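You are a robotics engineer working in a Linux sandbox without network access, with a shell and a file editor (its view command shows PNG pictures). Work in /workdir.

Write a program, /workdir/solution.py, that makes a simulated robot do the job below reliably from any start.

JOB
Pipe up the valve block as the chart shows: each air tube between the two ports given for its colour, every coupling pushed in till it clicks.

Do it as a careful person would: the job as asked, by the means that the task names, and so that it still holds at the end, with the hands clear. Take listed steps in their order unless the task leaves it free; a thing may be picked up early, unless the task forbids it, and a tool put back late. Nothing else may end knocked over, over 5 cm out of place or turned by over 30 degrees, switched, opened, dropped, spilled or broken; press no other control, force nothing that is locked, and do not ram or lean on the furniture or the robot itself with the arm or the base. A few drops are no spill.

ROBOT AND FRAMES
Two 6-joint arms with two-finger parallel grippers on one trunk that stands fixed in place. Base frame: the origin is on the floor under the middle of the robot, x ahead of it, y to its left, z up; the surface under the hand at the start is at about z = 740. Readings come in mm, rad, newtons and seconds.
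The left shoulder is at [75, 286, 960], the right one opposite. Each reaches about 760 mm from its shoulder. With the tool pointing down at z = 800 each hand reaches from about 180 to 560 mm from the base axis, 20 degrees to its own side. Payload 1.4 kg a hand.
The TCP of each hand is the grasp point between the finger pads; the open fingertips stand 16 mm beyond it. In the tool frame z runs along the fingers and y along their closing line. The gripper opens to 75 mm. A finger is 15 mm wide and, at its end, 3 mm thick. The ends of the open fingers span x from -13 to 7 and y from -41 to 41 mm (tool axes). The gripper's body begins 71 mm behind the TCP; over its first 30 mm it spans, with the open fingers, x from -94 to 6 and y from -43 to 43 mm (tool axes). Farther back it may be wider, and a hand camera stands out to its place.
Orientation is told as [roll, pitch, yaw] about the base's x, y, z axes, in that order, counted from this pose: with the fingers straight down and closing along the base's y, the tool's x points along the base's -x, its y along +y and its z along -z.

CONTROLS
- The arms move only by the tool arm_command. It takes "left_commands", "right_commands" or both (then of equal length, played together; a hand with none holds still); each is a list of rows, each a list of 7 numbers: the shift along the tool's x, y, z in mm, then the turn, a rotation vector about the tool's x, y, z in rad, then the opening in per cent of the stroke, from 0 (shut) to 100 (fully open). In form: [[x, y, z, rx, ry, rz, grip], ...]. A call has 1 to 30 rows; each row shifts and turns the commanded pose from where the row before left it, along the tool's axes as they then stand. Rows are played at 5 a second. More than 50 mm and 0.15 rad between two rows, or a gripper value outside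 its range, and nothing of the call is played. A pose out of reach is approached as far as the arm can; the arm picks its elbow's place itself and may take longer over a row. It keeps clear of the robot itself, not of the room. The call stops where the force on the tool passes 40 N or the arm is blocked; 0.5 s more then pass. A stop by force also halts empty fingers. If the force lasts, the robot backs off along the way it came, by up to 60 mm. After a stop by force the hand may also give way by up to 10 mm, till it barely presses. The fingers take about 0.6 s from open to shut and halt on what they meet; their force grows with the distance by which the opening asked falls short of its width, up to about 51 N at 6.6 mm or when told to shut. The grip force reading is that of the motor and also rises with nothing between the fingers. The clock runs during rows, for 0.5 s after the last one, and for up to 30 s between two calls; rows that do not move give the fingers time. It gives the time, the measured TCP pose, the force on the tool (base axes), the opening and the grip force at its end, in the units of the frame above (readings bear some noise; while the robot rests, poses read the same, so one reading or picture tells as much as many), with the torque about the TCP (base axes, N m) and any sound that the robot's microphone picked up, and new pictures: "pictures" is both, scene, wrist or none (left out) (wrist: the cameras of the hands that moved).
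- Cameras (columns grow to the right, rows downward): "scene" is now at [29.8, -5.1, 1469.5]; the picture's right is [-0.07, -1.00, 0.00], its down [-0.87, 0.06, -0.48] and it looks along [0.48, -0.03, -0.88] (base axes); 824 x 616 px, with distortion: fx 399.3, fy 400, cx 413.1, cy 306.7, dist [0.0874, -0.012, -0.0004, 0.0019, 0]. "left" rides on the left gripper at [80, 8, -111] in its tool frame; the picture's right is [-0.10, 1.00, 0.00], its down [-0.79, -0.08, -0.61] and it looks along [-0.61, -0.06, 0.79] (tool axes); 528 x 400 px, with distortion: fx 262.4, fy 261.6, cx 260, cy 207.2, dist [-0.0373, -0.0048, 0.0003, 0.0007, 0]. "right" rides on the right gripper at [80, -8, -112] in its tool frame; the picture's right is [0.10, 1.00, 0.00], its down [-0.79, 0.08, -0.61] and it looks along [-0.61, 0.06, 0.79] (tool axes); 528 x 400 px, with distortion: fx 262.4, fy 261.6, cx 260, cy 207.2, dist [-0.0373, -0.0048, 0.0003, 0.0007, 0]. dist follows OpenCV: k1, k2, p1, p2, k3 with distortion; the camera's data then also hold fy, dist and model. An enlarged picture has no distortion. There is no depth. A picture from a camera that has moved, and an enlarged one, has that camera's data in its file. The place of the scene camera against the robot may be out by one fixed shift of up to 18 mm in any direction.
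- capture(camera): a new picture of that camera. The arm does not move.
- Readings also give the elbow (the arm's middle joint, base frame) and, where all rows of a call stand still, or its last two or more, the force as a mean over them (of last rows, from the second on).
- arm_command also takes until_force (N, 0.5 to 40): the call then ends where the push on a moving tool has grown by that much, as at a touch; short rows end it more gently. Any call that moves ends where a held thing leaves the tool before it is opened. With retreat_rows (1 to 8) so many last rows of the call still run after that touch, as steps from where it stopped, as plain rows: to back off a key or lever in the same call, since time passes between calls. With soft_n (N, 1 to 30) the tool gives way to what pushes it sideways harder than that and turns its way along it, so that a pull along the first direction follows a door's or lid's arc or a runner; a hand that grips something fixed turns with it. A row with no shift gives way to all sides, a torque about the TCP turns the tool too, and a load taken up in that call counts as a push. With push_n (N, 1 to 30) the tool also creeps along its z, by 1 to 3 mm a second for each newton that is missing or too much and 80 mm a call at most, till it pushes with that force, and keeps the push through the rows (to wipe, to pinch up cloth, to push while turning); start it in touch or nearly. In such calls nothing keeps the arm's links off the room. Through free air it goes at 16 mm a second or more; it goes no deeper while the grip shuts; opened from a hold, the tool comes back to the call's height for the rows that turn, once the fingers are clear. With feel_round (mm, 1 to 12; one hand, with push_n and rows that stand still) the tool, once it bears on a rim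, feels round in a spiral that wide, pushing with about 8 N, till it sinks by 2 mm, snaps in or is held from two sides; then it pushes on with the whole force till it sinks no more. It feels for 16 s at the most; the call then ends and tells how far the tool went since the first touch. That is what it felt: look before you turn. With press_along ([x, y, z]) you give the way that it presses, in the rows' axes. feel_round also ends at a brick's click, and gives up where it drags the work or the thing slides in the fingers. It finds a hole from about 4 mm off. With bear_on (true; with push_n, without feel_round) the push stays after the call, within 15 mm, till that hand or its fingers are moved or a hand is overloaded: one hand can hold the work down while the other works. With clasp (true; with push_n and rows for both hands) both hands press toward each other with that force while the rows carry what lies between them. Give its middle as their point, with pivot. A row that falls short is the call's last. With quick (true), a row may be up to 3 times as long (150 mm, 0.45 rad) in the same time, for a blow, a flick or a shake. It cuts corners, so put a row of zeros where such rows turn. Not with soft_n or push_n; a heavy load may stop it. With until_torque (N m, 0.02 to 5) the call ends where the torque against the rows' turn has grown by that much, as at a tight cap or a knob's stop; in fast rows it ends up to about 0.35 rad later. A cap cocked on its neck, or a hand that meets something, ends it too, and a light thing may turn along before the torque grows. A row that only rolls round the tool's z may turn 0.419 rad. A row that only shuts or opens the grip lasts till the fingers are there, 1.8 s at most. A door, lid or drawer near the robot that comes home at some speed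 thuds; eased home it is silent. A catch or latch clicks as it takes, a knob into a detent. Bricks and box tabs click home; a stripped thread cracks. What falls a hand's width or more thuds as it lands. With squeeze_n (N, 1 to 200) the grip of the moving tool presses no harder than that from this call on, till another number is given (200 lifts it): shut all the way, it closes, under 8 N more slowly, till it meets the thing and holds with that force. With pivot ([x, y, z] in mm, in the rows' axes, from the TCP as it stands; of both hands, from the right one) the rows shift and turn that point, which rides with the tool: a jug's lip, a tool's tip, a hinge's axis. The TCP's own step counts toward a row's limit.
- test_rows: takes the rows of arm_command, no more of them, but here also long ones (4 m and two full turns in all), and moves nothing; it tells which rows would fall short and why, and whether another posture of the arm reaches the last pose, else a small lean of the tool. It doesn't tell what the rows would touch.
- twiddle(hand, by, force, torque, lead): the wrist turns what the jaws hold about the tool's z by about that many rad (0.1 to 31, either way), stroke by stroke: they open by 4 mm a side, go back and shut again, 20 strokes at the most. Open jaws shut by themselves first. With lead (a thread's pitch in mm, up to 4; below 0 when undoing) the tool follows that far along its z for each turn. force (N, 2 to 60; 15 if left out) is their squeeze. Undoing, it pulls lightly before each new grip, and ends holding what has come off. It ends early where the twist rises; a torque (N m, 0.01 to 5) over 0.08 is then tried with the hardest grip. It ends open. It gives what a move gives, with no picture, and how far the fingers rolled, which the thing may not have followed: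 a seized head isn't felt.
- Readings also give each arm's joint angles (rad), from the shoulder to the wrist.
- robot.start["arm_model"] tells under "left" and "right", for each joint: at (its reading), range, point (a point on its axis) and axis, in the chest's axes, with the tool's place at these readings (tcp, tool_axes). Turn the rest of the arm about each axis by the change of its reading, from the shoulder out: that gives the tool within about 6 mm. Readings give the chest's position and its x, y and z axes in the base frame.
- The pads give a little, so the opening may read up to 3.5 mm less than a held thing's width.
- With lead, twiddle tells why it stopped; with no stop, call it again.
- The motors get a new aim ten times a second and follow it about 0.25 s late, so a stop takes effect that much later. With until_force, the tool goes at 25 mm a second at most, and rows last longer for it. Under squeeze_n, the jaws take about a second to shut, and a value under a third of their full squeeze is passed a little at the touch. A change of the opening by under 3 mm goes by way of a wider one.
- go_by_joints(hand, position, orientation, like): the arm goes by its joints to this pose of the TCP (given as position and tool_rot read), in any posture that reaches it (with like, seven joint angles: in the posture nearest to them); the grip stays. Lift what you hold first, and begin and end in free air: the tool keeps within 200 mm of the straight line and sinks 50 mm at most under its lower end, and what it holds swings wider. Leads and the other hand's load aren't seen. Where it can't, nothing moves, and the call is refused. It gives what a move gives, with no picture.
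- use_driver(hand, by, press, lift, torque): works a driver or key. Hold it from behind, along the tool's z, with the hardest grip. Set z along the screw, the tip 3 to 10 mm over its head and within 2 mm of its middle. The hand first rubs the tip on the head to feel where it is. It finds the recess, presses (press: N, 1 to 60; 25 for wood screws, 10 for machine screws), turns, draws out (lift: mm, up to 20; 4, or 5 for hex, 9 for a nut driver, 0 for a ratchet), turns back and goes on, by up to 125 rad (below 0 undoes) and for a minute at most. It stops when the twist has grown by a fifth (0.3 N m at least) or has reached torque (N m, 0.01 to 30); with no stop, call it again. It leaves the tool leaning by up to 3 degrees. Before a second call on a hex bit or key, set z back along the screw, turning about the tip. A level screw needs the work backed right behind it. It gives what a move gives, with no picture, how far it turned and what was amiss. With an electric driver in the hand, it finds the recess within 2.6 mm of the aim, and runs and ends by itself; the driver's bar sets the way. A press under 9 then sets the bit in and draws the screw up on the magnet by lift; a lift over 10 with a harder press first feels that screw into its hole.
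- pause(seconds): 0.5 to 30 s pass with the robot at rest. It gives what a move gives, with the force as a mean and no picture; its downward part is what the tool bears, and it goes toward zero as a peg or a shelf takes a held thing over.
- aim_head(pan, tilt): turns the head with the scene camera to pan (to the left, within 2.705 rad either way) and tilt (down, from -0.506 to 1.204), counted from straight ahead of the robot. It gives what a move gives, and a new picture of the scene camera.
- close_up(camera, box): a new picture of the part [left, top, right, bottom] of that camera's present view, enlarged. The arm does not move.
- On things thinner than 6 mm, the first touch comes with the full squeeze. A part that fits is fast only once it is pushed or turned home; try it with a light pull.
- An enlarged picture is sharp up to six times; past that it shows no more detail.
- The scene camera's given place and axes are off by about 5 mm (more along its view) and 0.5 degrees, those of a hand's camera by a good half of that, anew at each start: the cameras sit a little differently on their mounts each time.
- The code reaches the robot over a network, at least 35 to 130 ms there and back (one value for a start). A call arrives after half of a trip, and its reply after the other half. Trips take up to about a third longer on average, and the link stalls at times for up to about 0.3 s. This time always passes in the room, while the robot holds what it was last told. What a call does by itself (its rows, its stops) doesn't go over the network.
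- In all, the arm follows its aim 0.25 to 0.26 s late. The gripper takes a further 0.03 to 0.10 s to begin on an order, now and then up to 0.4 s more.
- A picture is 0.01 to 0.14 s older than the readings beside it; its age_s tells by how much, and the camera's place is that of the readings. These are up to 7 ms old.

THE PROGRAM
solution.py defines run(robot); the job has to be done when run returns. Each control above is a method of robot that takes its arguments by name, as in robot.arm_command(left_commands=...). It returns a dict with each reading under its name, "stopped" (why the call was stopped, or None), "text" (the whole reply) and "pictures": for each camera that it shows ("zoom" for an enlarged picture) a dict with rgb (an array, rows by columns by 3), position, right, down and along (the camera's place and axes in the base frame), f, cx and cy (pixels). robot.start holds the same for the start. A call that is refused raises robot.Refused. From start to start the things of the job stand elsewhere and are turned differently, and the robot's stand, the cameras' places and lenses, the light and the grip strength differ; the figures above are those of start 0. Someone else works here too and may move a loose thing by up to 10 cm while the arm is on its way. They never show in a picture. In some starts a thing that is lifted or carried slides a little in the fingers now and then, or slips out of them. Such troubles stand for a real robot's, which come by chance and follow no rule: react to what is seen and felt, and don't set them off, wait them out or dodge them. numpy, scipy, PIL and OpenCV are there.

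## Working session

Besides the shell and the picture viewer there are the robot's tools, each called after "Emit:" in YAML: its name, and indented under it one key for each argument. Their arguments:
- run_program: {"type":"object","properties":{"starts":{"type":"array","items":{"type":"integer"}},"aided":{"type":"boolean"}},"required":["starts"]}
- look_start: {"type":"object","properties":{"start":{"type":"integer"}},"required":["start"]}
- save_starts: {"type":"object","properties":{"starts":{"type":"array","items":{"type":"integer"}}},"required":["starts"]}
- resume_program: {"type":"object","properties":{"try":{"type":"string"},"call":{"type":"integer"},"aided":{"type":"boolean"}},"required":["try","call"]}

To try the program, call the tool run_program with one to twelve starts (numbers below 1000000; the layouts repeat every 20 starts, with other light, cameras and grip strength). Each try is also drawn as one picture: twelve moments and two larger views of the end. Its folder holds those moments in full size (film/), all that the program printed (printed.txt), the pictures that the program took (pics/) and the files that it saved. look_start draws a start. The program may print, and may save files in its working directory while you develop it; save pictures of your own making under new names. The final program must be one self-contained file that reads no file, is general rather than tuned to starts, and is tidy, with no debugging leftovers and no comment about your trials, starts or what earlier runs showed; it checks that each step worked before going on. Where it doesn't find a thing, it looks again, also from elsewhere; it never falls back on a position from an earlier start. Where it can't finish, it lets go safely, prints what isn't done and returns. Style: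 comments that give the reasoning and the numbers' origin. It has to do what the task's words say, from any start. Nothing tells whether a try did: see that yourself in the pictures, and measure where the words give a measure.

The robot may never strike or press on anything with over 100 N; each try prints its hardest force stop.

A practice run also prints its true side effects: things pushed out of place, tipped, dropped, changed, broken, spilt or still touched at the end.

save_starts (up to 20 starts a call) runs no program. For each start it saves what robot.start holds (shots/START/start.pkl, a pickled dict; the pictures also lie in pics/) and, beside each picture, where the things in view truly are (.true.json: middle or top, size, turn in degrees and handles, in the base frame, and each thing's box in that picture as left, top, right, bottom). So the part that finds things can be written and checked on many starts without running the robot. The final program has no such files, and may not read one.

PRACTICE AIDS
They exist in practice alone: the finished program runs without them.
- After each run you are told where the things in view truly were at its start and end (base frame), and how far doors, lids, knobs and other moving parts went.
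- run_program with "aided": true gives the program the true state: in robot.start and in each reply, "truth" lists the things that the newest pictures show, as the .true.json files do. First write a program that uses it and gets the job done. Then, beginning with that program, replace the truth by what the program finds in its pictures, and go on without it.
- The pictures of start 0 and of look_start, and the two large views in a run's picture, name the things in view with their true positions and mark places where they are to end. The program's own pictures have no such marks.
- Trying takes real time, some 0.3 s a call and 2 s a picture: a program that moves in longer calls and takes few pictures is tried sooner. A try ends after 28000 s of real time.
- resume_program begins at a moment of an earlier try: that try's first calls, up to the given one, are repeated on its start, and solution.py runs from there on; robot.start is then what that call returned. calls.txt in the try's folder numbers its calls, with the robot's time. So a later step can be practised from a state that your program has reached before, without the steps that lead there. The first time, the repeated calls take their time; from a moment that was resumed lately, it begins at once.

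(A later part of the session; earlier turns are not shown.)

```bash
cd /workdir && ls && ls dev && wc -l src/* && cat src/1_head.py src/3_arm.py
```

```text
dev
pics
runs
shots
solution.py
src
start0
base0.py
build.sh
camerr.py
debug.py
errfit.py
flow.py
job_hang.py
job_v2.py
lg.sh
mont.py
ov.py
sub.py
t1.py
t2.py
util.py
vis.py
  159 src/1_head.py
  444 src/2_vision.py
  346 src/3_arm.py
  598 src/4_job.py
 1547 total
"""Pipe up the valve block as its chart shows.

The head camera finds the ports, reads the chart and finds the tubes.  A tube that
lies beside the block points the wrong way for the wrists, so it is first lifted by
its bend and laid in front of its ports.  Then a hand takes each coupling, leaning
back so that its camera looks along it, and steers the pin into the port by what
that camera sees of both.  A coupling counts as plugged once it has clicked and
stands a light pull.  Every step is planned from a fresh look, so a step that fails
is simply followed by whatever the tube needs next.

Lengths are in mm, angles in rad, forces in N.  The sizes of the parts were
measured in close-ups.  "World" is the base frame as the head camera sees it.
"""
from collections import Counter, namedtuple
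from itertools import combinations, product

import cv2
import numpy as np
from scipy.optimize import least_squares
from scipy.sparse.csgraph import dijkstra
from scipy.spatial import cKDTree
from scipy.spatial.transform import Rotation

DEG = np.pi / 180
UP = np.array([0.0, 0.0, 1.0])
TABLE_Z = 740.0

# The block: twelve ports in a level row on its upright front, each in a brass hexagon.
PORT_NAMES = "ABC123456DEF"
PORT_LEFT = np.array([220, 182, 136, 95, 57, 19, -19, -57, -95, -136, -182, -220.0])
PORT_Z = TABLE_Z + 41
HEXAGON_FLATS = (5.0, 6.9)  # from the port's middle to the brass ring's inner and outer flats
# Boxes (low corner, high corner) from the middle of the row, as (into the block, left, up):
# the bodies, and the valves and knobs that stand on them.
BLOCK_BOXES = (((0, -241, -41), (50, 241, 34)), ((20, -232, 34), (48, 232, 58)),
               ((22, -150, 58), (48, 150, 80)))
# The block stands in the middle of a bench 1200 wide.  At the bench's right end is a wall
# with a sill, and the robot's own base plate reaches up to its front.
BENCH_X, BENCH_HALF_WIDTH = (250.0, 800.0), 600.0
WALL_BOX = ((-600, -900, -41), (500, -555, 900))
ROBOT_BOX = ((-200, -450, 0), (160, 450, 870))  # from the base's origin
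# The chart draws the row at a smaller scale.  It is 420 by 300 and leans back by 30
# degrees; its boxes count from the middle of its row of dots.
CHART_SCALE = 0.82
CHART_BOXES = (((-112, -217, -184), (60, 217, -130)), ((-80, -217, -130), (60, 217, -40)),
               ((-28, -217, -40), (60, 217, 85)))

# A coupling is round about its axis.  It is placed by the point of the axis where the
# fingers take it, and shaped by (distance ahead of that point, radius).
PIN_TIP = 30.0
SLEEVE = ((21.0, 6.0), (20.0, 6.95), (13.0, 6.95))  # steel
BODY = ((13.0, 6.95), (9.5, 7.2), (-4.0, 7.2), (-6.5, 6.95), (-14.0, 3.05))  # coloured
PLUG_LENGTH = 37.0  # what stands out of a port
TUBE_LENGTH = 290.0
TUBE_RADIUS = 2.0
LYING_Z = TABLE_Z + 7
# Hues in degrees, once the picture is balanced so that the table is grey.
HUES = {"red": 2, "orange": 22, "yellow": 48, "green": 137, "blue": 220, "black": None}

# A coupling's or a port's place and direction.  As a goal for a hand it also tells how far
# the hand is rolled about that direction, which is how it gains reach.
Axis = namedtuple("Axis", "point ahead roll", defaults=[0.0])
Pose = namedtuple("Pose", "position axes")


class Setback(Exception):
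    """A step did not work out; the hand has to let go and the robot to look afresh."""


# ---------------------------------------------------------------- geometry

def unit(v):
    return v / np.linalg.norm(v, axis=-1, keepdims=True)


def turn(rotvec):
    return cv2.Rodrigues(np.asarray(rotvec, float))[0]


def rotvec(matrix):
    return Rotation.from_matrix(matrix).as_rotvec()


def level(heading):
    return np.array([np.cos(heading), np.sin(heading), 0.0])


def heading_of(direction):
    return np.arctan2(direction[1], direction[0])


def frame_along(ahead, up=UP):
    """Columns: ahead, left, up."""
    left = unit(np.cross(up, ahead))
    return np.column_stack([ahead, left, np.cross(ahead, left)])


def frame_of(axis):
    return frame_along(axis.ahead) @ turn([axis.roll, 0, 0])


def axis_of(point, frame):
    _, left, up = frame[:, 1] @ frame_along(frame[:, 0])
    return Axis(point, frame[:, 0], np.arctan2(up, left))


def shifted(axis, ahead=0.0, up=0.0):
    return axis._replace(point=axis.point + ahead * axis.ahead + up * UP)


def to_world(pose, points):
    return pose.position + np.asarray(points, float) @ pose.axes.T


def to_local(pose, points):
    return (points - pose.position) @ pose.axes


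def spread(direction, along, across):
    """Covariance with one standard deviation along a direction and another across it."""
    outer = np.outer(direction, direction)
    return along ** 2 * outer + across ** 2 * (np.eye(3) - outer)


def rings(profile, count=36):
    """Points on a round shape, in its own (ahead, left, up) frame."""
    angles = np.arange(count) * 2 * np.pi / count
    return np.array([(ahead, radius * np.sin(a), radius * np.cos(a))
                     for ahead, radius in profile for a in angles])


class Fixture:
    """Something that stands still, with its own frame and the boxes that it fills."""

    def __init__(self, middle, heading, boxes):
        self.middle = np.array(middle, float)
        self.frame = frame_along(level(heading))
        self.inward, self.left = self.frame[:, 0], self.frame[:, 1]
        self.boxes = [np.array(box, float) for box in boxes]

    def world(self, local):
        return self.middle + np.asarray(local, float) @ self.frame.T

    def local(self, world):
        return (world - self.middle) @ self.frame

    def port(self, index):
        return self.middle + np.multiply.outer(PORT_LEFT[index], self.left)

    def corners(self):
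        return [self.world([(x, y, z) for x in box[:, 0] for y in box[:, 1] for z in box[:, 2]])
                for box in self.boxes]

    def clearance(self, points):
        local = self.local(points)
        return min((np.linalg.norm(local - np.clip(local, *box), axis=1).min()
                    for box in self.boxes), default=np.inf)



# ---------------------------------------------------------------- arms

TOOL_DOWN = np.diag([-1.0, 1.0, -1.0])
STROKE = 75.0
FINGERTIP = np.array([6.0, 1.7, 16.0])  # its corner in the tool frame; y counts from the pad
# A finger is a wedge whose front edge stands 47 degrees off the tool's z.  At this lean
# that edge clears the block's top edge with the coupling home, and the camera the table.
LEAN = 40 * DEG
HAND_AHEAD, _, HAND_UP = turn([0, -LEAN, 0]) @ TOOL_DOWN
# The fingertips reach this far past a coupling's axis, which leaves them 2 mm over the table.
GRIP_DEPTH = 5.0
GRIP = Axis(FINGERTIP * [1, 0, 1] + GRIP_DEPTH * HAND_UP, HAND_AHEAD)
# A tube is pinched with the fingers upright and their tips on the table.
PINCH = Axis(np.array([0, 0, FINGERTIP[2] - TUBE_RADIUS]), np.array([-1.0, 0, 0]))
JOINTS = [0, 1, 3, 4, 5, 6]  # the third of the seven readings stands for no joint
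# N mm for each rad that a joint falls short of its aim, from how the arm yields to a push.
JOINT_STIFFNESS = np.array([80, 80, 80, 10, 10, 10]) * 1e3


def finger_solids(gap, margin=0.0):
    """The corners of the convex pieces of both fingers, in the tool frame."""
    # Sections as (z, front edge's x, thickness); the rear edge is straight at x = 7.
    sections = ((16 + margin, -6, 3.4), (-8, -31, 11), (-50, -76, 27), (-71, -98, 27))
    return [np.array([(x, side * y, z) for z, front, thickness in pair
                      for x in (front - margin, 7 + margin)
                      for y in (gap / 2 - margin, gap / 2 + thickness + margin)])
            for side in (-1, 1) for pair in zip(sections, sections[1:])]


def hand_points(gap):
    """Points that fill the fingers, gripper, camera and wrist, in the tool frame."""
    boxes = (((-94, 6), (-50, 50), (-71, -120)), ((10, 98), (-26, 26), (-94, -130)),
             ((-80, -8), (-38, 38), (-120, -270)))
    solids = finger_solids(gap) + [np.array([(x, y, z) for z in zs for x in xs for y in ys])
                                   for xs, ys, zs in boxes]
    blend = np.linspace([1, 0], [0, 1], 7)
    return np.vstack([np.einsum("ai,bj,ck,ijkd->abcd", blend, blend, blend,
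                                solid.reshape(2, 2, 2, 3)).reshape(-1, 3) for solid in solids])


class Chain:
    """An arm's kinematics as its readings have them."""

    def __init__(self, start, side):
        model = {key: np.array(value) for key, value in start["arm_model"][side].items()}
        chest = Pose(np.array(start["chest position"]), np.array(start["chest axes"]).T)
        self.at = model["at"][JOINTS]
        self.points = to_world(chest, model["point"][JOINTS])
        self.axes = unit(model["axis"][JOINTS] @ chest.axes.T)
        self.tool = Pose(to_world(chest, model["tcp"]),
                         turn(rotvec(chest.axes @ model["tool_axes"].T)))
        # The stops count from the joints' true zero points; the wrist's pitch is misread most.
        margin = np.array([0.04, 0.04, 0.04, 0.15, 0.04, 0.04])
        self.lowest, self.highest = model["range"][JOINTS].T + [margin, -margin]
        # The elbow is straight at 0.24.  Near there the force, which is reckoned from the
        # motors, reads so high that it stops the arm in free air.
        self.lowest[2] = 0.58

    def forward(self, joints):
        """The tool's pose, and how it shifts and turns with each joint."""
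        rotation, shift = np.eye(3), np.zeros(3)
        axes, points = [], []
        for axis, point, angle in zip(self.axes, self.points, joints - self.at):
            axes.append(rotation @ axis)
            points.append(rotation @ point + shift)
            rotation = rotation @ turn(axis * angle)
            shift = points[-1] - rotation @ point
        pose = Pose(rotation @ self.tool.position + shift, rotation @ self.tool.axes)
        return pose, np.hstack([np.cross(axes, pose.position - points), axes]).T

    def solve(self, pose, joints=None):
        """The joint angles for a pose, elbow up and whatever their limits, or None."""
        if joints is None:
            wrist = to_world(pose, (-44, 0, -166))
            bearing = heading_of(wrist - self.points[0])
            heading = heading_of(pose.axes @ HAND_AHEAD)
            roll = (bearing - heading + np.pi) % (2 * np.pi) - np.pi
            way = self.axes[0, 2]  # the two arms count their turns in opposite ways
            joints = np.array([way * bearing, 0.5, 1.5, 0.6, np.pi / 2, way * roll])
        for _ in range(20):
            reached, slopes = self.forward(joints)
            miss = np.append(pose.position - reached.position, rotvec(pose.axes @ reached.axes.T))
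            step = np.linalg.lstsq(slopes, miss, rcond=None)[0]
            joints = joints + step / max(1, np.abs(step).max() / 0.4)
            if np.abs(step).max() < 1e-3:
                return joints
        return None


class Misreading:
    """Learns how the hand truly lies against its reading (a Kalman filter).

    The error is taken to be made of the joints' zero points, a shift of the world, a shift
    of the tool, and a rest (play and sag) that holds only near where it was last seen.
    """

    REST = np.array([2.5] * 3 + [0.8 * DEG] * 3)

    def __init__(self):
        zero_points = np.array([1, 2.5, 2, 2.5, 2, 3.5]) * DEG  # together the 2 to 6 degrees told
        sigma = np.concatenate([zero_points, [8] * 3, [5] * 3, self.REST])
        self.state, self.covariance = np.zeros(18), np.diag(sigma ** 2)
        self.last_joints = np.zeros(6)

    @staticmethod
    def effects(read, slopes):
        shifts = np.vstack([np.hstack([np.eye(3), read.axes]), np.zeros((3, 6))])
        return np.hstack([slopes, shifts, np.eye(6)])

    def error(self, read, slopes):
        error = self.effects(read, slopes) @ self.state
        return error[:3], turn(error[3:])

    def true_pose(self, read, slopes):
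        shift, rotation = self.error(read, slopes)
        return Pose(read.position + shift, rotation @ read.axes)

    def learn(self, joints, read, slopes, sightings):
        """sightings: (point in the tool frame, the same in the world, covariance)."""
        keep = np.exp(-np.linalg.norm(joints - self.last_joints) / 0.8)
        fade = np.append(np.ones(12), np.full(6, keep))
        covariance = self.covariance * np.outer(fade, fade)
        covariance[12:, 12:] += np.diag((1.02 - keep ** 2) * self.REST ** 2)
        prior, prior_weight = self.state * fade, np.linalg.inv(covariance)
        effects = self.effects(read, slopes)
        for _ in range(3):  # the turns are too large for one linear step
            pose = self.true_pose(read, slopes)
            weight, pull = prior_weight.copy(), prior_weight @ (prior - self.state)
            for seen, known, noise in sightings:
                moves = effects[:3] + np.cross(effects[3:].T, pose.axes @ seen).T
                weight += moves.T @ np.linalg.solve(noise, moves)
                pull += moves.T @ np.linalg.solve(noise, known - to_world(pose, seen))
            self.state = self.state + np.linalg.solve(weight, pull)
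        self.covariance, self.last_joints = np.linalg.inv(weight), joints


class Arm:
    """An arm with its hand and camera.  Its goals tell where the held coupling is to be."""

    def __init__(self, robot, side):
        self.robot, self.side = robot, side
        self.outward = 1 if side == "left" else -1
        self.chain = Chain(robot.start, side)
        self.shoulder = self.chain.points[0]
        self.misreading = Misreading()
        self.take_readings(robot.start)
        self.aim = self.read  # the commanded pose, from which rows count
        self.lag = np.zeros(6)  # how far friction and weight keep the joints from their aim
        self.opening = STROKE
        self.clicks = 0  # how many have been heard
        self.held = GRIP  # in the tool frame
        self.camera = Camera(robot, side)
        eye = camera_pose(self.camera.first_picture)
        self.mount = Pose(to_local(self.read, eye.position), self.read.axes.T @ eye.axes)

    def take_readings(self, reply):
        rotation = Rotation.from_euler("xyz", reply[f"{self.side}_tool_rot"]).as_matrix()
        self.read = Pose(np.array(reply[f"{self.side}_position"]), rotation @ TOOL_DOWN)
        # The pose is read more finely than the angles, so these are worked back from it.
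        rough = np.array(reply[f"{self.side}_joint angles"])[JOINTS]
        fine = self.chain.solve(self.read, rough)
        self.joints = rough if fine is None else fine
        self.gap = reply[f"{self.side}_finger_gap"]

    @property
    def pose(self):
        return self.misreading.true_pose(*self.chain.forward(self.joints))

    @property
    def place(self):
        """The goal at which the hand now stands."""
        pose = self.pose
        return axis_of(to_world(pose, self.held.point),
                       pose.axes @ frame_along(self.held.ahead, HAND_UP))

    def pose_for(self, goal):
        axes = frame_of(goal) @ frame_along(self.held.ahead, HAND_UP).T
        return Pose(goal.point - axes @ self.held.point, axes)

    def joints_for(self, goal, spare=0.0):
        """The readings at which the hand is truly at a goal; None if it is out of reach."""
        pose = self.pose_for(goal)
        joints = self.chain.solve(pose)
        # The error depends on the posture, which in turn depends a little on the error.
        for _ in range(3):
            near = self.joints if joints is None else joints
            shift, rotation = self.misreading.error(*self.chain.forward(near))
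            joints = self.chain.solve(Pose(pose.position - shift, rotation.T @ pose.axes), joints)
            if joints is None:
                return None
        room = np.minimum(joints - self.chain.lowest, self.chain.highest - joints)
        # Near full stretch the elbow turns much for a little reach.
        return joints if (room >= spare * np.array([1, 1, 2, 1, 1, 1])).all() else None

    def reaches(self, *goals):
        """Whether goals are in reach with enough to spare for corrections."""
        return all(self.joints_for(goal, 0.08) is not None for goal in goals)

    def tilted(self, goal, angle):
        """A goal with the wrist swung toward the shoulder, which gains reach and height."""
        hinge = unit(np.cross(goal.point - self.shoulder, UP))
        return axis_of(goal.point, turn(angle * hinge) @ frame_of(goal))

    def within_reach(self, goal):
        """A goal in free air, tilted and if need be drawn toward the shoulder to be reached."""
        easy = self.shoulder + [330, 0, 0]
        for share, angle in product(np.arange(0, 1.01, 0.1), (0, 14, 28, 42)):
            point = goal.point + share * (easy - goal.point) * [1, 1, 0]
            other = self.tilted(goal._replace(point=point), angle * DEG)
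            if self.reaches(other):
                return other
        raise Setback(f"out of the {self.side} arm's reach")

    def play(self, postures):
        """Aim at one posture in each row."""
        rows = []
        for joints in postures:
            pose = self.chain.forward(joints)[0]
            shift, twist = pose.position - self.aim.position, rotvec(self.aim.axes.T @ pose.axes)
            parts = 1 + int(max(np.linalg.norm(shift) / 49, np.linalg.norm(twist) / 0.147))
            for part in range(parts):
                step = shift @ self.aim.axes @ turn(twist * part / parts)
                rows.append([*(np.append(step, twist) / parts).tolist(),
                             100 * self.opening / STROKE])
            self.aim = pose
        for first in range(0, len(rows), 30):
            reply = self.robot.arm_command(**{f"{self.side}_commands": rows[first:first + 30]})
            self.take_readings(reply)
            self.clicks += any(word in str(reply.get("heard")) for word in ("snap", "click"))
            if reply["stopped"]:
                self.aim = self.read  # a stop takes the command back to where the hand is
                raise Setback(f"the {self.side} arm stopped: {reply['stopped']}")

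    def posture(self, goal):
        joints = self.joints_for(goal)
        if joints is None:
            raise Setback(f"out of the {self.side} arm's reach")
        return joints

    def aimed_posture(self):
        joints = self.chain.solve(self.aim, self.joints)
        return self.joints if joints is None else joints

    def move(self, *goals, speed=150.0):
        self.sweep([self.posture(goal) + self.lag for goal in goals], speed)

    def sweep(self, postures, speed):
        """Go through postures, easing in and out; speed is the mean, in mm/s."""
        postures = np.array([self.aimed_posture(), *postures])
        # A turn counts by how far it swings the camera, 140 mm from the fingers.
        legs = [np.linalg.norm(self.chain.forward((a + b) / 2)[1] @ (b - a) * np.repeat([1, 140], 3))
                for a, b in zip(postures, postures[1:])]
        run = np.append(0, np.cumsum(legs))
        count = 1 + int(run[-1] / speed * 5)
        eased = run[-1] * (1 - np.cos(np.pi * np.arange(1, count + 1) / count)) / 2
        self.play(np.column_stack([np.interp(eased, run, angles) for angles in postures.T]))

    def settle(self, goal, tolerance, ahead=0.0, speed=60.0):
        """Go to a goal and make up for friction till a point so far ahead is on it."""
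        self.move(goal, speed=speed)
        joints = self.posture(goal)
        for _ in range(10):
            miss = shifted(goal, ahead).point - shifted(self.place, ahead).point
            miss = np.linalg.norm(miss @ frame_along(goal.ahead) * [0.5, 1, 1])
            if miss < tolerance:
                return
            self.lag = np.clip(self.lag + 0.7 * (joints - self.joints), -0.06, 0.06)
            self.play([joints + self.lag])
        if miss > tolerance + 2:
            self.lag = np.zeros(6)
            raise Setback(f"something is in the {self.side} hand's way")

    def set_opening(self, opening):
        self.opening = opening
        self.play([self.aimed_posture()] * 3)

    def touch_down(self, goal):
        """Sink past a goal till the fingertips rest on the table.

        The force reading is too coarse for this; what tells is that the hand stays behind
        its aim.  The 5 to 10 mm by which it then does so press with under 5 N.
        """
        self.move(shifted(goal, up=15), speed=60)
        in_free_air = self.read.position[2] - self.aim.position[2]
        for up in range(10, -40, -5):
            self.move(shifted(goal, up=up), speed=25)
            if self.read.position[2] - self.aim.position[2] > in_free_air + 5:
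                return
        raise Setback(f"the {self.side} hand does not meet the table")

    def press(self, goal, forces):
        """Push along a goal's axis with one force in each row.

        The wrist is much softer than the arm, so aiming straight past the port would cock
        the coupling.  Each joint is aimed past by just what its share of the push needs.
        """
        joints = self.posture(goal)
        lever = goal.point - self.pose_for(goal).position
        torques = np.append(goal.ahead, np.cross(lever, goal.ahead)) @ self.chain.forward(joints)[1]
        self.play([joints + self.lag + force * torques / JOINT_STIFFNESS for force in forces])

    def look(self, points, margin):
        """A close-up, and a map of what the fingers hide in it."""
        pose = self.pose
        eye = Pose(to_world(pose, self.mount.position), pose.axes @ self.mount.axes)
        view = self.camera.look(eye, points, margin)
        return view, view.cover(to_world(pose, solid) for solid in finger_solids(self.gap, 0.3))

    def learn(self, view, pairs, along=4.0, across=0.25):
        """Correct the hand's pose by points of a view: (where seen, where it is known to be)."""
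        pose = self.pose
        sightings = [(to_local(pose, seen), known, spread(unit(seen - view.origin), along, across))
                     for seen, known in pairs]
        self.misreading.learn(self.joints, *self.chain.forward(self.joints), sightings)

    def fingertips(self):
        half = self.gap / 2 + FINGERTIP[1]
        return np.array([(FINGERTIP[0], side * half, FINGERTIP[2]) for side in (-1, 1)])

    def locate_camera(self, views):
        """Find the camera's place on the hand by the fingertips; tells whether that worked.

        The views differ only in what is behind the fingers, which are dark in all of them.
        """
        view = views[-1]
        view.origin, view.axes = self.mount
        dark = np.max([each.value for each in views], axis=0) < 0.58
        dark = cv2.morphologyEx(dark.astype(np.uint8), cv2.MORPH_OPEN, np.ones((5, 5)))
        _, labels, stats, _ = cv2.connectedComponentsWithStats(dark)
        tips, found = self.fingertips(), []
        scale = view.scale(tips[0])
        pixels = np.argwhere(dark & (stats[labels, cv2.CC_STAT_AREA] > 40 * scale ** 2))[:, ::-1]
        for tip in tips:
            near = pixels[np.linalg.norm(pixels - view.project(tip), axis=1) < 12 * scale]
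            if not len(near):
                return False
            out = near @ unit(view.project(tip * [1, 0, 1] + [1, 0, 0]) - view.project(tip * [1, 0, 1]))
            found.append(near[out > out.max() - 0.25 * scale].mean(axis=0))
        fit = least_squares(lambda shift: (view.project(tips - shift) - found).ravel() / scale,
                            np.zeros(3))
        if np.abs(fit.fun).max() > 0.8 or np.linalg.norm(fit.x) > 11:
            return False
        self.mount = Pose(self.mount.position + fit.x, self.mount.axes)
        return True
```

```bash
cd /workdir && cat src/2_vision.py
```

```text
# ---------------------------------------------------------------- pictures

def camera_pose(picture):
    axes = np.column_stack([picture["right"], picture["down"], picture["along"]])
    return Pose(np.array(picture["position"], float), turn(rotvec(axes)))


def ramp(values, zero, one):
    return np.clip((values - zero) / (one - zero), 0, 1)


class View:
    """A close-up (these have no distortion) with its camera's pose in the world."""

    def __init__(self, picture, origin, axes):
        self.origin, self.axes = origin, axes
        self.focal = picture["f"]
        self.centre = np.array([picture["cx"], picture["cy"]])
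        # The light, pale part of any picture is table, block or chart.  Dividing by it
        # takes out exposure and colour cast.
        rgb = cv2.GaussianBlur(picture["rgb"].astype(np.float32), (0, 0), 0.8)
        sample = rgb[::4, ::4].reshape(-1, 3)
        pale = sample.min(axis=1)
        self.rgb = rgb / np.maximum(np.median(sample[pale >= np.percentile(pale, 60)], axis=0), 1)
        self.hue, self.saturation, self.value = cv2.split(cv2.cvtColor(self.rgb, cv2.COLOR_RGB2HSV))

    def project(self, points):
        seen = (points - self.origin) @ self.axes
        return seen[..., :2] / np.maximum(seen[..., 2:], 1) * self.focal + self.centre

    def rays(self, pixels):
        flat = (pixels - self.centre) / self.focal
        return unit(np.concatenate([flat, np.ones_like(flat[..., :1])], axis=-1) @ self.axes.T)

    def scale(self, point):
        """Pixels to the mm at a point."""
        return self.focal / np.linalg.norm(point - self.origin)

    def cover(self, solids):
        """A map that is 1 where convex solids, given by their corners, are seen."""
        mask = np.zeros(self.value.shape, np.float32)
        for solid in solids:
            pixels = np.round(self.project(solid)).astype(np.int32)
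            cv2.fillConvexPoly(mask, cv2.convexHull(pixels), 1)
        return mask

    def likeness(self, colour):
        """How much each pixel looks like a tube of this colour, from 0 to 1."""
        coloured = ramp(self.saturation * self.value, 0.05, 0.12)  # black parts stay under 0.05
        if HUES[colour] is None:
            return ramp(self.value, 0.5, 0.33) * (1 - coloured)
        # Red, orange, yellow, brass and wood are neighbours; green and blue stand alone.
        width, paleness = (12, 0.3) if HUES[colour] < 60 else (35, 0.12)
        off = np.abs((self.hue - HUES[colour] + 180) % 360 - 180)
        return (coloured * ramp(off, width, 0.65 * width)
                * ramp(self.saturation, paleness, paleness + 0.2))

    def tint(self, colour):
        """How much of a tube's colour each pixel holds; this mixes evenly across an edge."""
        if HUES[colour] is None:
            return -self.value
        return self.rgb @ np.cos((HUES[colour] - np.array([0, 120, 240])) * DEG).astype(np.float32)

    def brass(self):
        """How much redder than blue each pixel is: about 0 on steel, 0.25 on brass."""
        return (self.rgb[..., 0] - self.rgb[..., 2]) / (self.rgb.sum(axis=2) + 0.3)


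def sample(image, pixels, outside=0.0):
    pixels = pixels.astype(np.float32)
    return cv2.remap(image, pixels[..., 0], pixels[..., 1], cv2.INTER_LINEAR, borderValue=outside)


class Camera:
    """One of the cameras, with its lens."""

    def __init__(self, robot, name):
        picture = robot.start["pictures"].get(name) or robot.capture(camera=name)["pictures"][name]
        self.robot, self.name, self.first_picture = robot, name, picture
        self.size = np.array(picture["rgb"].shape[1::-1])
        self.lens = np.array([[picture["f"], 0, picture["cx"]],
                              [0, picture.get("fy", picture["f"]), picture["cy"]], [0, 0, 1]])
        self.distortion = np.array(picture.get("dist", np.zeros(5)), float)

    def look(self, pose, points, margin):
        """A close-up, from the camera's pose, of points with a margin (mm) round them."""
        seen = to_local(pose, np.atleast_2d(points))
        # Beyond the picture's corners the lens model folds back on itself.
        flat = np.clip(seen / np.maximum(seen[:, 2:], 1), -1.5, 1.5)
        pixels = cv2.projectPoints(flat, np.zeros(3), np.zeros(3), self.lens,
                                   self.distortion)[0][:, 0]
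        extent = np.ptp(pixels, axis=0) + 2 * margin * self.lens[0, 0] / seen[:, 2].mean()
        half = self.size * np.clip((extent / self.size).max(), 1 / 6, 0.95) / 2
        middle = np.clip((pixels.min(axis=0) + pixels.max(axis=0)) / 2, half, self.size - half)
        box = [int(round(edge)) for edge in (*(middle - half), *(middle + half))]
        picture = self.robot.close_up(camera=self.name, box=box)["pictures"]["zoom"]
        return View(picture, *pose)


# ---------------------------------------------------------------- rows of twelve

def blobs(mask, smallest, largest):
    """The middles of the compact patches whose width in pixels lies within the limits."""
    _, _, stats, middles = cv2.connectedComponentsWithStats(mask.astype(np.uint8))
    width, height = stats[1:, cv2.CC_STAT_WIDTH], stats[1:, cv2.CC_STAT_HEIGHT]
    return middles[1:][(width >= smallest) & (width <= largest) & (height <= 1.7 * width)
                       & (height >= 0.3 * width)]


def match_row(pixels, leftward, least):
    """Pick out of stray marks the row that is spaced like the ports: {port index: pixel}.

    The uneven spacing tells which mark is which port even where some are hidden.
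    """
    lines = set()
    for a, b in combinations(range(len(pixels)), 2):
        span = pixels[b] - pixels[a]
        off = np.abs((pixels - pixels[a]) @ unit(np.array([-span[1], span[0]])))
        on_line = np.flatnonzero(off < 1 + 0.006 * np.linalg.norm(span))
        if len(on_line) >= least:
            lines.add(tuple(on_line))
    triples = PORT_LEFT[list(combinations(range(12), 3))]
    best, best_score = {}, 0
    for line in sorted(lines, key=len, reverse=True)[:12]:
        marks = pixels[list(line)]
        marks = marks[np.argsort(-marks @ leftward)]
        along = (marks - marks[0]) @ unit(marks[-1] - marks[0])
        middle = len(marks) // 2
        for anchors in ((0, middle, -1), (1, middle - 1, -2), (2, middle, -1), (0, middle - 1, -3)):
            # Three marks fix the perspective along the row: along = (a y + b) / (c y + 1).
            at = np.broadcast_to(along[list(anchors)], triples.shape)
            system = np.stack([triples, np.ones_like(triples), -at * triples], axis=-1)
            a, b, c = (np.linalg.pinv(system) @ at[..., None]).transpose(1, 0, 2)
            expected = (a * PORT_LEFT + b) / np.maximum(c * PORT_LEFT + 1, 0.1)
            miss = np.abs(expected[..., None] - along) / np.abs(a[..., None])
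            scores = np.clip(1 - (miss.min(axis=2) / 3) ** 2, 0, 1).sum(axis=1)
            pick = scores.argmax()
            if scores[pick] > best_score:
                best_score = scores[pick]
                best = {i: marks[m.argmin()] for i, m in enumerate(miss[pick]) if m.min() < 3}
    return best if len(best) >= least else {}


def find_port_row(view, near, leftward, least):
    scale = view.scale(near)
    brass = cv2.GaussianBlur(view.brass(), (0, 0), scale)
    # The polished front mirrors coloured things; only what is as small as a port counts.
    brass = cv2.morphologyEx(brass, cv2.MORPH_TOPHAT, np.ones((1, int(24 * scale))))
    leftward = unit(view.project(near + leftward) - view.project(near))
    rows = [match_row(blobs(brass > bar, 9 * scale, 21 * scale), leftward, least)
            for bar in (0.06, 0.04, 0.025)]
    return max(rows, key=len)


def place_row(view, row, near, scale):
    """The middle and the heading of a level row; its known length gives the distance."""
    indices, pixels = list(row), np.array(list(row.values()))

    def misses(x):
        marks = x[:3] + np.outer(scale * PORT_LEFT[indices], level(x[3] + np.pi / 2))
        return (view.project(marks) - pixels).ravel()

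    x = least_squares(misses, [*near, 0], loss="soft_l1", f_scale=0.5, x_scale=[1, 1, 1, 0.005]).x
    return x[:3], x[3]


def find_chart_row(view, near):
    """The chart's dots: black, and thicker than any of its lines and most strokes of type."""
    scale = view.scale(near)
    depth = cv2.distanceTransform((view.value < 0.55).astype(np.uint8), cv2.DIST_L2, 5)
    leftward = np.array([-1.0, 0.0])
    for radius in (4.5, 4.0, 5.0, 3.5):
        core = cv2.dilate((depth > radius * scale).astype(np.uint8), np.ones((5, 5)))
        row = match_row(blobs(core, 5, 5 + 10 * scale), leftward, 12)
        if row:
            return row
    return {}


def read_chart(view, row):
    """{colour: its two ports}, from the line that hangs from each dot; empty if unclear.

    The chart draws the ports in the order in which they stand on the block.
    """
    maps = {colour: view.likeness(colour) for colour in HUES}
    right = (row[11] - row[0]) / np.ptp(PORT_LEFT)
    down = np.array([-right[1], right[0]])
    patch = np.array([[x * right + y * down for x in range(-9, 10)] for y in range(15, 27)])
    wanted = {}
    for index in range(12):
        # A line crosses every row of the patch; the thin frame round the dots only one or two.
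        widths = {colour: np.median(sample(image, row[index] + patch).sum(axis=1))
                  for colour, image in maps.items()}
        colour = max(widths, key=widths.get)
        if widths[colour] > 1.5:
            wanted.setdefault(colour, []).append(index)
    complete = len(wanted) == len(HUES) and all(len(ports) == 2 for ports in wanted.values())
    return wanted if complete else {}


# ---------------------------------------------------------------- fitting outlines

def fit_outline(view, place, outline, sigma, start, scale, reach):
    """Move a model till its outline lies on the picture's edges.

    place(x, points) puts model points into the view's frame; x has the prior 0 +- sigma.
    outline(x) gives the model points to use, their normals in the picture and a function
    that rates edges along these.  The search narrows from reach (mm) to a pixel or two.
    Returns x and, for each point, whether it ended on an edge.
    """
    x, sigma = np.array(start, float), np.array(sigma, float)
    finest = max(1.2, 0.22 * scale)
    for width in (*np.geomspace(max(reach * scale, finest), finest, 6), finest, finest):
        points, normals, rate = outline(x)
        if len(points) < 8:
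            return x, np.zeros(1, bool)
        pixels = view.project(place(x, points))
        steps = np.arange(-np.ceil(2 * width) - 4, np.ceil(2 * width) + 4.1, 0.5)
        strength = rate(pixels[:, None] + steps[:, None] * normals[:, None])
        peaks = (strength >= np.roll(strength, 1, 1)) & (strength >= np.roll(strength, -1, 1))
        best = (peaks * strength * np.exp(-0.5 * (steps / width) ** 2)).argmax(axis=1)
        offsets = steps[best]
        trust = np.minimum(strength[np.arange(len(best)), best], 1) * (np.abs(offsets) < 2 * width)
        slopes = np.column_stack([
            ((view.project(place(x + 0.01 * nudge, points)) - pixels) * normals).sum(axis=1) * 100
            for nudge in np.diag(sigma)])
        change = np.zeros(len(x))
        for _ in range(4):
            # Neighbouring points err together, so each counts as less exact than it looks.
            weights = trust / (1 + ((offsets - slopes @ change) / (0.6 * width)) ** 2) / width ** 2
            change = np.linalg.solve((slopes.T * weights) @ slopes + np.eye(len(x)),
                                     (slopes.T * weights) @ offsets - x / sigma)
        x += change * sigma
    return x, (trust > 0.4) & (np.abs(offsets - slopes @ change) < 1.2 * finest)


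def rise(profiles, pixels):
    """The change of profiles (two samples to the pixel) over so many pixels either way."""
    return np.roll(profiles, -2 * pixels, axis=1) - np.roll(profiles, 2 * pixels, axis=1)


def normals_of(tangents, outward):
    normals = unit(np.column_stack([-tangents[:, 1], tangents[:, 0]]) + 1e-9)
    return normals * np.where((normals * outward).sum(axis=1) < 0, -1, 1)[:, None]


def fit_coupling(view, colour, guess, up, sigma, hidden=None, starts=((0,) * 5,)):
    """Refine a coupling's axis; returns it and the share of its edges that is seen.

    sigma: how far it may be from the guess, as (ahead, left, up, pitch, yaw).
    """
    frame = frame_along(guess.ahead, up)
    shell = rings(SLEEVE + BODY)
    tint = view.tint(colour)
    eye = (view.origin - guess.point) @ frame
    angles = np.arctan2(eye[1], eye[2]) + np.linspace(-1.0, 1.0, 16)
    # Two edges cross it: the seam of sleeve and body, and the rim of the cone at its rear.
    # That rim shows only from low behind, where the body's top glints and the cone is dark.
    arcs = [np.column_stack([np.full(16, ahead), radius * np.sin(angles), radius * np.cos(angles)])
            for ahead, radius in ((BODY[0], BODY[3]) if unit(eye)[0] < -0.9 else (BODY[0],))]

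    def place(x, points):
        return guess.point + (x[:3] + points @ turn([0, x[3], x[4]]).T) @ frame.T

    def outline(x):
        pixels = view.project(place(x, shell))
        hull = cv2.convexHull(pixels.astype(np.float32), returnPoints=False)[:, 0]
        hull = np.append(hull, hull[0])
        sides = np.diff(pixels[hull], axis=0)
        run = np.append(0, np.cumsum(np.linalg.norm(sides, axis=1)))
        even = (np.arange(90) + 0.5) / 90 * run[-1]
        points = np.column_stack([np.interp(even, run, shell[hull, k]) for k in range(3)])
        normals = normals_of(sides[np.searchsorted(run, even) - 1],
                             view.project(place(x, points)) - pixels.mean(axis=0))
        kinds = np.where(points[:, 0] > BODY[0][0], "steel", "body")
        for arc, kind in zip(arcs, ("seam", "rim")):
            pixels = view.project(place(x, arc))
            forward = view.project(place(x, arc + [1, 0, 0])) - pixels
            points, kinds = np.vstack([points, arc]), np.append(kinds, [kind] * len(arc))
            normals = np.vstack([normals, normals_of(np.gradient(pixels, axis=0), forward)])
        seen = points[:, 0] > BODY[3][0] - 0.5  # the cone is hollow, and the tube hides its end
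        if hidden is not None:
            # The underside of the body's rear end is nearer to the camera than the fingers.
            seen &= ((sample(hidden, view.project(place(x, points))[None], 1.0)[0] == 0)
                     | ((points[:, 0] < -4) & (points[:, 2] < -1)))
        kinds = kinds[seen, None]

        def rate(profiles):
            value = sample(view.value, profiles)
            brighter = rise(value, 1) / (value + 0.2)
            paler = -rise(sample(tint, profiles), 1) / (value + 0.2)
            edge = np.select([kinds == "steel", kinds == "rim", kinds == "seam"],
                             [np.abs(brighter) - paler.clip(0) * (HUES[colour] is not None),
                              brighter, paler + 0.3 * np.abs(brighter)], paler + 0.3 * brighter)
            return np.sqrt(edge.clip(0) / 0.15) * (np.roll(value, -5, axis=1) > 0)

        return points[seen], normals[seen], rate

    fits = [fit_outline(view, place, outline, sigma, start, view.scale(guess.point), 1.5)
            for start in starts]
    x, on_edge = max(fits, key=lambda fit: fit[1].mean() - 0.02 * np.sum((fit[0] / sigma) ** 2))
    point, ahead = place(x, np.array([[0.0, 0, 0], [1, 0, 0]]))
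    return Axis(point, ahead - point, guess.roll), on_edge.mean()


def hexagon_edges():
    """Points on both edges of a port's brass ring, and the ways out of the brass there."""
    points, outward = [], []
    for flat, way in zip(HEXAGON_FLATS, (-1, 1)):
        for angle in np.arange(6) * np.pi / 3:
            normal = np.array([0, np.cos(angle), np.sin(angle)])
            for along in np.linspace(-0.45, 0.45, 6):
                points.append(flat * (normal + along * np.cross([1, 0, 0], normal)))
                outward.append(way * normal)
    return np.array(points), np.array(outward)


def fit_ports(view, guesses, frame, hidden):
    """Refine where ports are that stand within 10 mm of the guesses, all shifted alike.

    Returns, for each, its middle and the share of its edges that is seen.
    """
    edges, outward = hexagon_edges()
    brass = view.brass()

    # First the common shift, by brass inside the edges and none outside.
    shifts = np.mgrid[0:1, -10:10.1:0.5, -10:10.1:0.5].reshape(3, -1).T
    votes = np.zeros(len(shifts))
    for guess in guesses:
        inner, outer = (view.project(guess + (shifts[:, None] + edges + way * outward) @ frame.T)
                        for way in (-0.9, 0.9))
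        seen = sample(hidden, inner, 1.0) + sample(hidden, outer, 1.0) == 0
        votes += (np.clip(sample(brass, inner) - sample(brass, outer), -0.1, 0.1) * seen).sum(1)

    def fit(guess):
        def place(x, points):
            return guess + (x + points) @ frame.T

        def rate(profiles):
            return np.sqrt(np.maximum(-rise(sample(brass, profiles), 1), 0) / 0.08)

        def outline(x):
            pixels = view.project(place(x, edges))
            normals = normals_of(view.project(place(x, edges + np.cross([1, 0, 0], outward)))
                                 - pixels, view.project(place(x, edges + outward)) - pixels)
            seen = sample(hidden, pixels[None], 1.0)[0] == 0
            return edges[seen], normals[seen], rate

        x, on_edge = fit_outline(view, place, outline, (6, 3, 3), np.zeros(3),
                                 view.scale(guess), 1.0)
        return place(x, np.zeros(3)), on_edge.sum() / len(edges)

    return [fit(guess + frame @ shifts[votes.argmax()]) for guess in guesses]


# ---------------------------------------------------------------- couplings on the table

def table_grid(low, high, height):
    """World points, 1 mm apart; rows run along x, columns along y."""
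    x, y = np.meshgrid(np.arange(low[0], high[0]), np.arange(low[1], high[1]), indexing="ij")
    return np.stack([x, y, np.full(x.shape, height)], axis=-1).astype(float)


def coupling_pattern(heading, sight):
    """A matched filter for a lying coupling, as a camera looking along sight maps it."""
    def shadow(profile):
        points = rings(profile, 12) @ frame_along(level(heading)).T
        flat = points[:, :2] - np.outer(points[:, 2], sight[:2] / sight[2])
        mask = np.zeros((81, 81), np.uint8)
        corners = np.round((flat[:, ::-1] + 40) * 16).astype(np.int32)
        return cv2.fillConvexPoly(mask, cv2.convexHull(corners), 1, shift=4)

    body = shadow([(ahead, radius - 1) for ahead, radius in BODY])
    tube = shadow(((-14, 1), (-27, 1))) & ~body
    beside = shadow(((19, 12), (-24, 12))) & ~shadow([(ahead, radius + 1) for ahead, radius in BODY])
    beside &= ~shadow(((-14, 3), (-30, 5)))
    return (0.8 * body / body.sum() + 0.2 * tube / max(tube.sum(), 1)
            - 1.0 * beside / beside.sum()).astype(np.float32)


def best_apart(found):
    """Of (score, axis) pairs, best first, those that are not a better one seen again."""
    kept = []
    for score, axis in sorted(found, key=lambda pair: -pair[0]):
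        if all(np.linalg.norm(axis.point - other.point) > 12 for _, other in kept):
            kept.append((score, axis))
    return kept


def spot_couplings(view, colour, low, high, headings, hidden, count):
    """The likeliest places of lying couplings within a rectangle of the table, best first."""
    grid = table_grid(np.asarray(low) - 30, np.asarray(high) + 30, LYING_Z)
    plan = sample(view.likeness(colour) * (1 - hidden), view.project(grid))
    # Only where the colour is wider than a tube is the filter worth trying.
    width = cv2.blur(plan, (11, 11))[30:-30, 30:-30]
    padded = cv2.copyMakeBorder(plan, 25, 25, 25, 25, cv2.BORDER_CONSTANT)
    width *= cv2.blur(plan, (61, 61))[30:-30, 30:-30] < 0.7
    found = []
    while width.max() > 0.55 and len(found) < 60:
        row, column = np.unravel_index(width.argmax(), width.shape)
        width[max(row - 14, 0):row + 15, max(column - 14, 0):column + 15] = 0
        middle = grid[row + 30, column + 30]
        patch = padded[row:row + 111, column:column + 111]
        scores = np.array([cv2.matchTemplate(patch, coupling_pattern(heading, middle - view.origin),
                                             cv2.TM_CCORR) for heading in headings])
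        best, dx, dy = np.unravel_index(scores.argmax(), scores.shape)
        found.append((scores.max(), Axis(middle + [dx - 15, dy - 15, 0], level(headings[best]))))
    return [spot for spot in best_apart(found) if spot[0] > 0.3][:count]


def tube_points(view, colour, low, high, hidden):
    """Where a colour lies within a rectangle of the table, as points 2 mm apart."""
    grid = table_grid(low, high, TABLE_Z + TUBE_RADIUS)[::2, ::2]
    return grid[sample(view.likeness(colour) * (1 - hidden), view.project(grid)) > 0.4]


def lengths_along(points, end):
    """How far along the tube each of its points is from an end; infinite for strays."""
    tree = cKDTree(np.vstack([end, points]))
    # Steps of 20 mm bridge a coupling lying across, but not the two legs of the tube's bend.
    steps = tree.sparse_distance_matrix(tree, 20, output_type="coo_matrix")
    return dijkstra(steps, indices=0)[1:]


def tube_axis(points, lengths, index):
    """The tube's middle line at one of its points, pointing to where the lengths count from."""
    distances = np.linalg.norm(points - points[index], axis=1)
    stretch = points[distances < 16] - points[distances < 16].mean(axis=0)
    along = np.linalg.svd(stretch)[2][0]
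    way = -1 if stretch @ along @ lengths[distances < 16] > 0 else 1
    return Axis(points[distances < 7].mean(axis=0), level(heading_of(way * along)))


def tube_shift(seen, known, window):
    """The shift, within a window (mm), that lays known points of a tube on those now seen.

    Returns it with the share of the seen points that it explains.
    """
    steps = np.linspace(-window, window, 31)
    shifts = np.array(list(product(steps, steps, [0])))
    misses = cKDTree(known).query(seen - shifts[:, None], distance_upper_bound=6)[0].clip(0, 6)
    # A straight stretch fits anywhere along itself; then the least shift is the likeliest.
    best = (misses.mean(axis=1) + 0.01 * np.linalg.norm(shifts, axis=1)).argmin()
    return shifts[best], (misses[best] < 3).mean()
```

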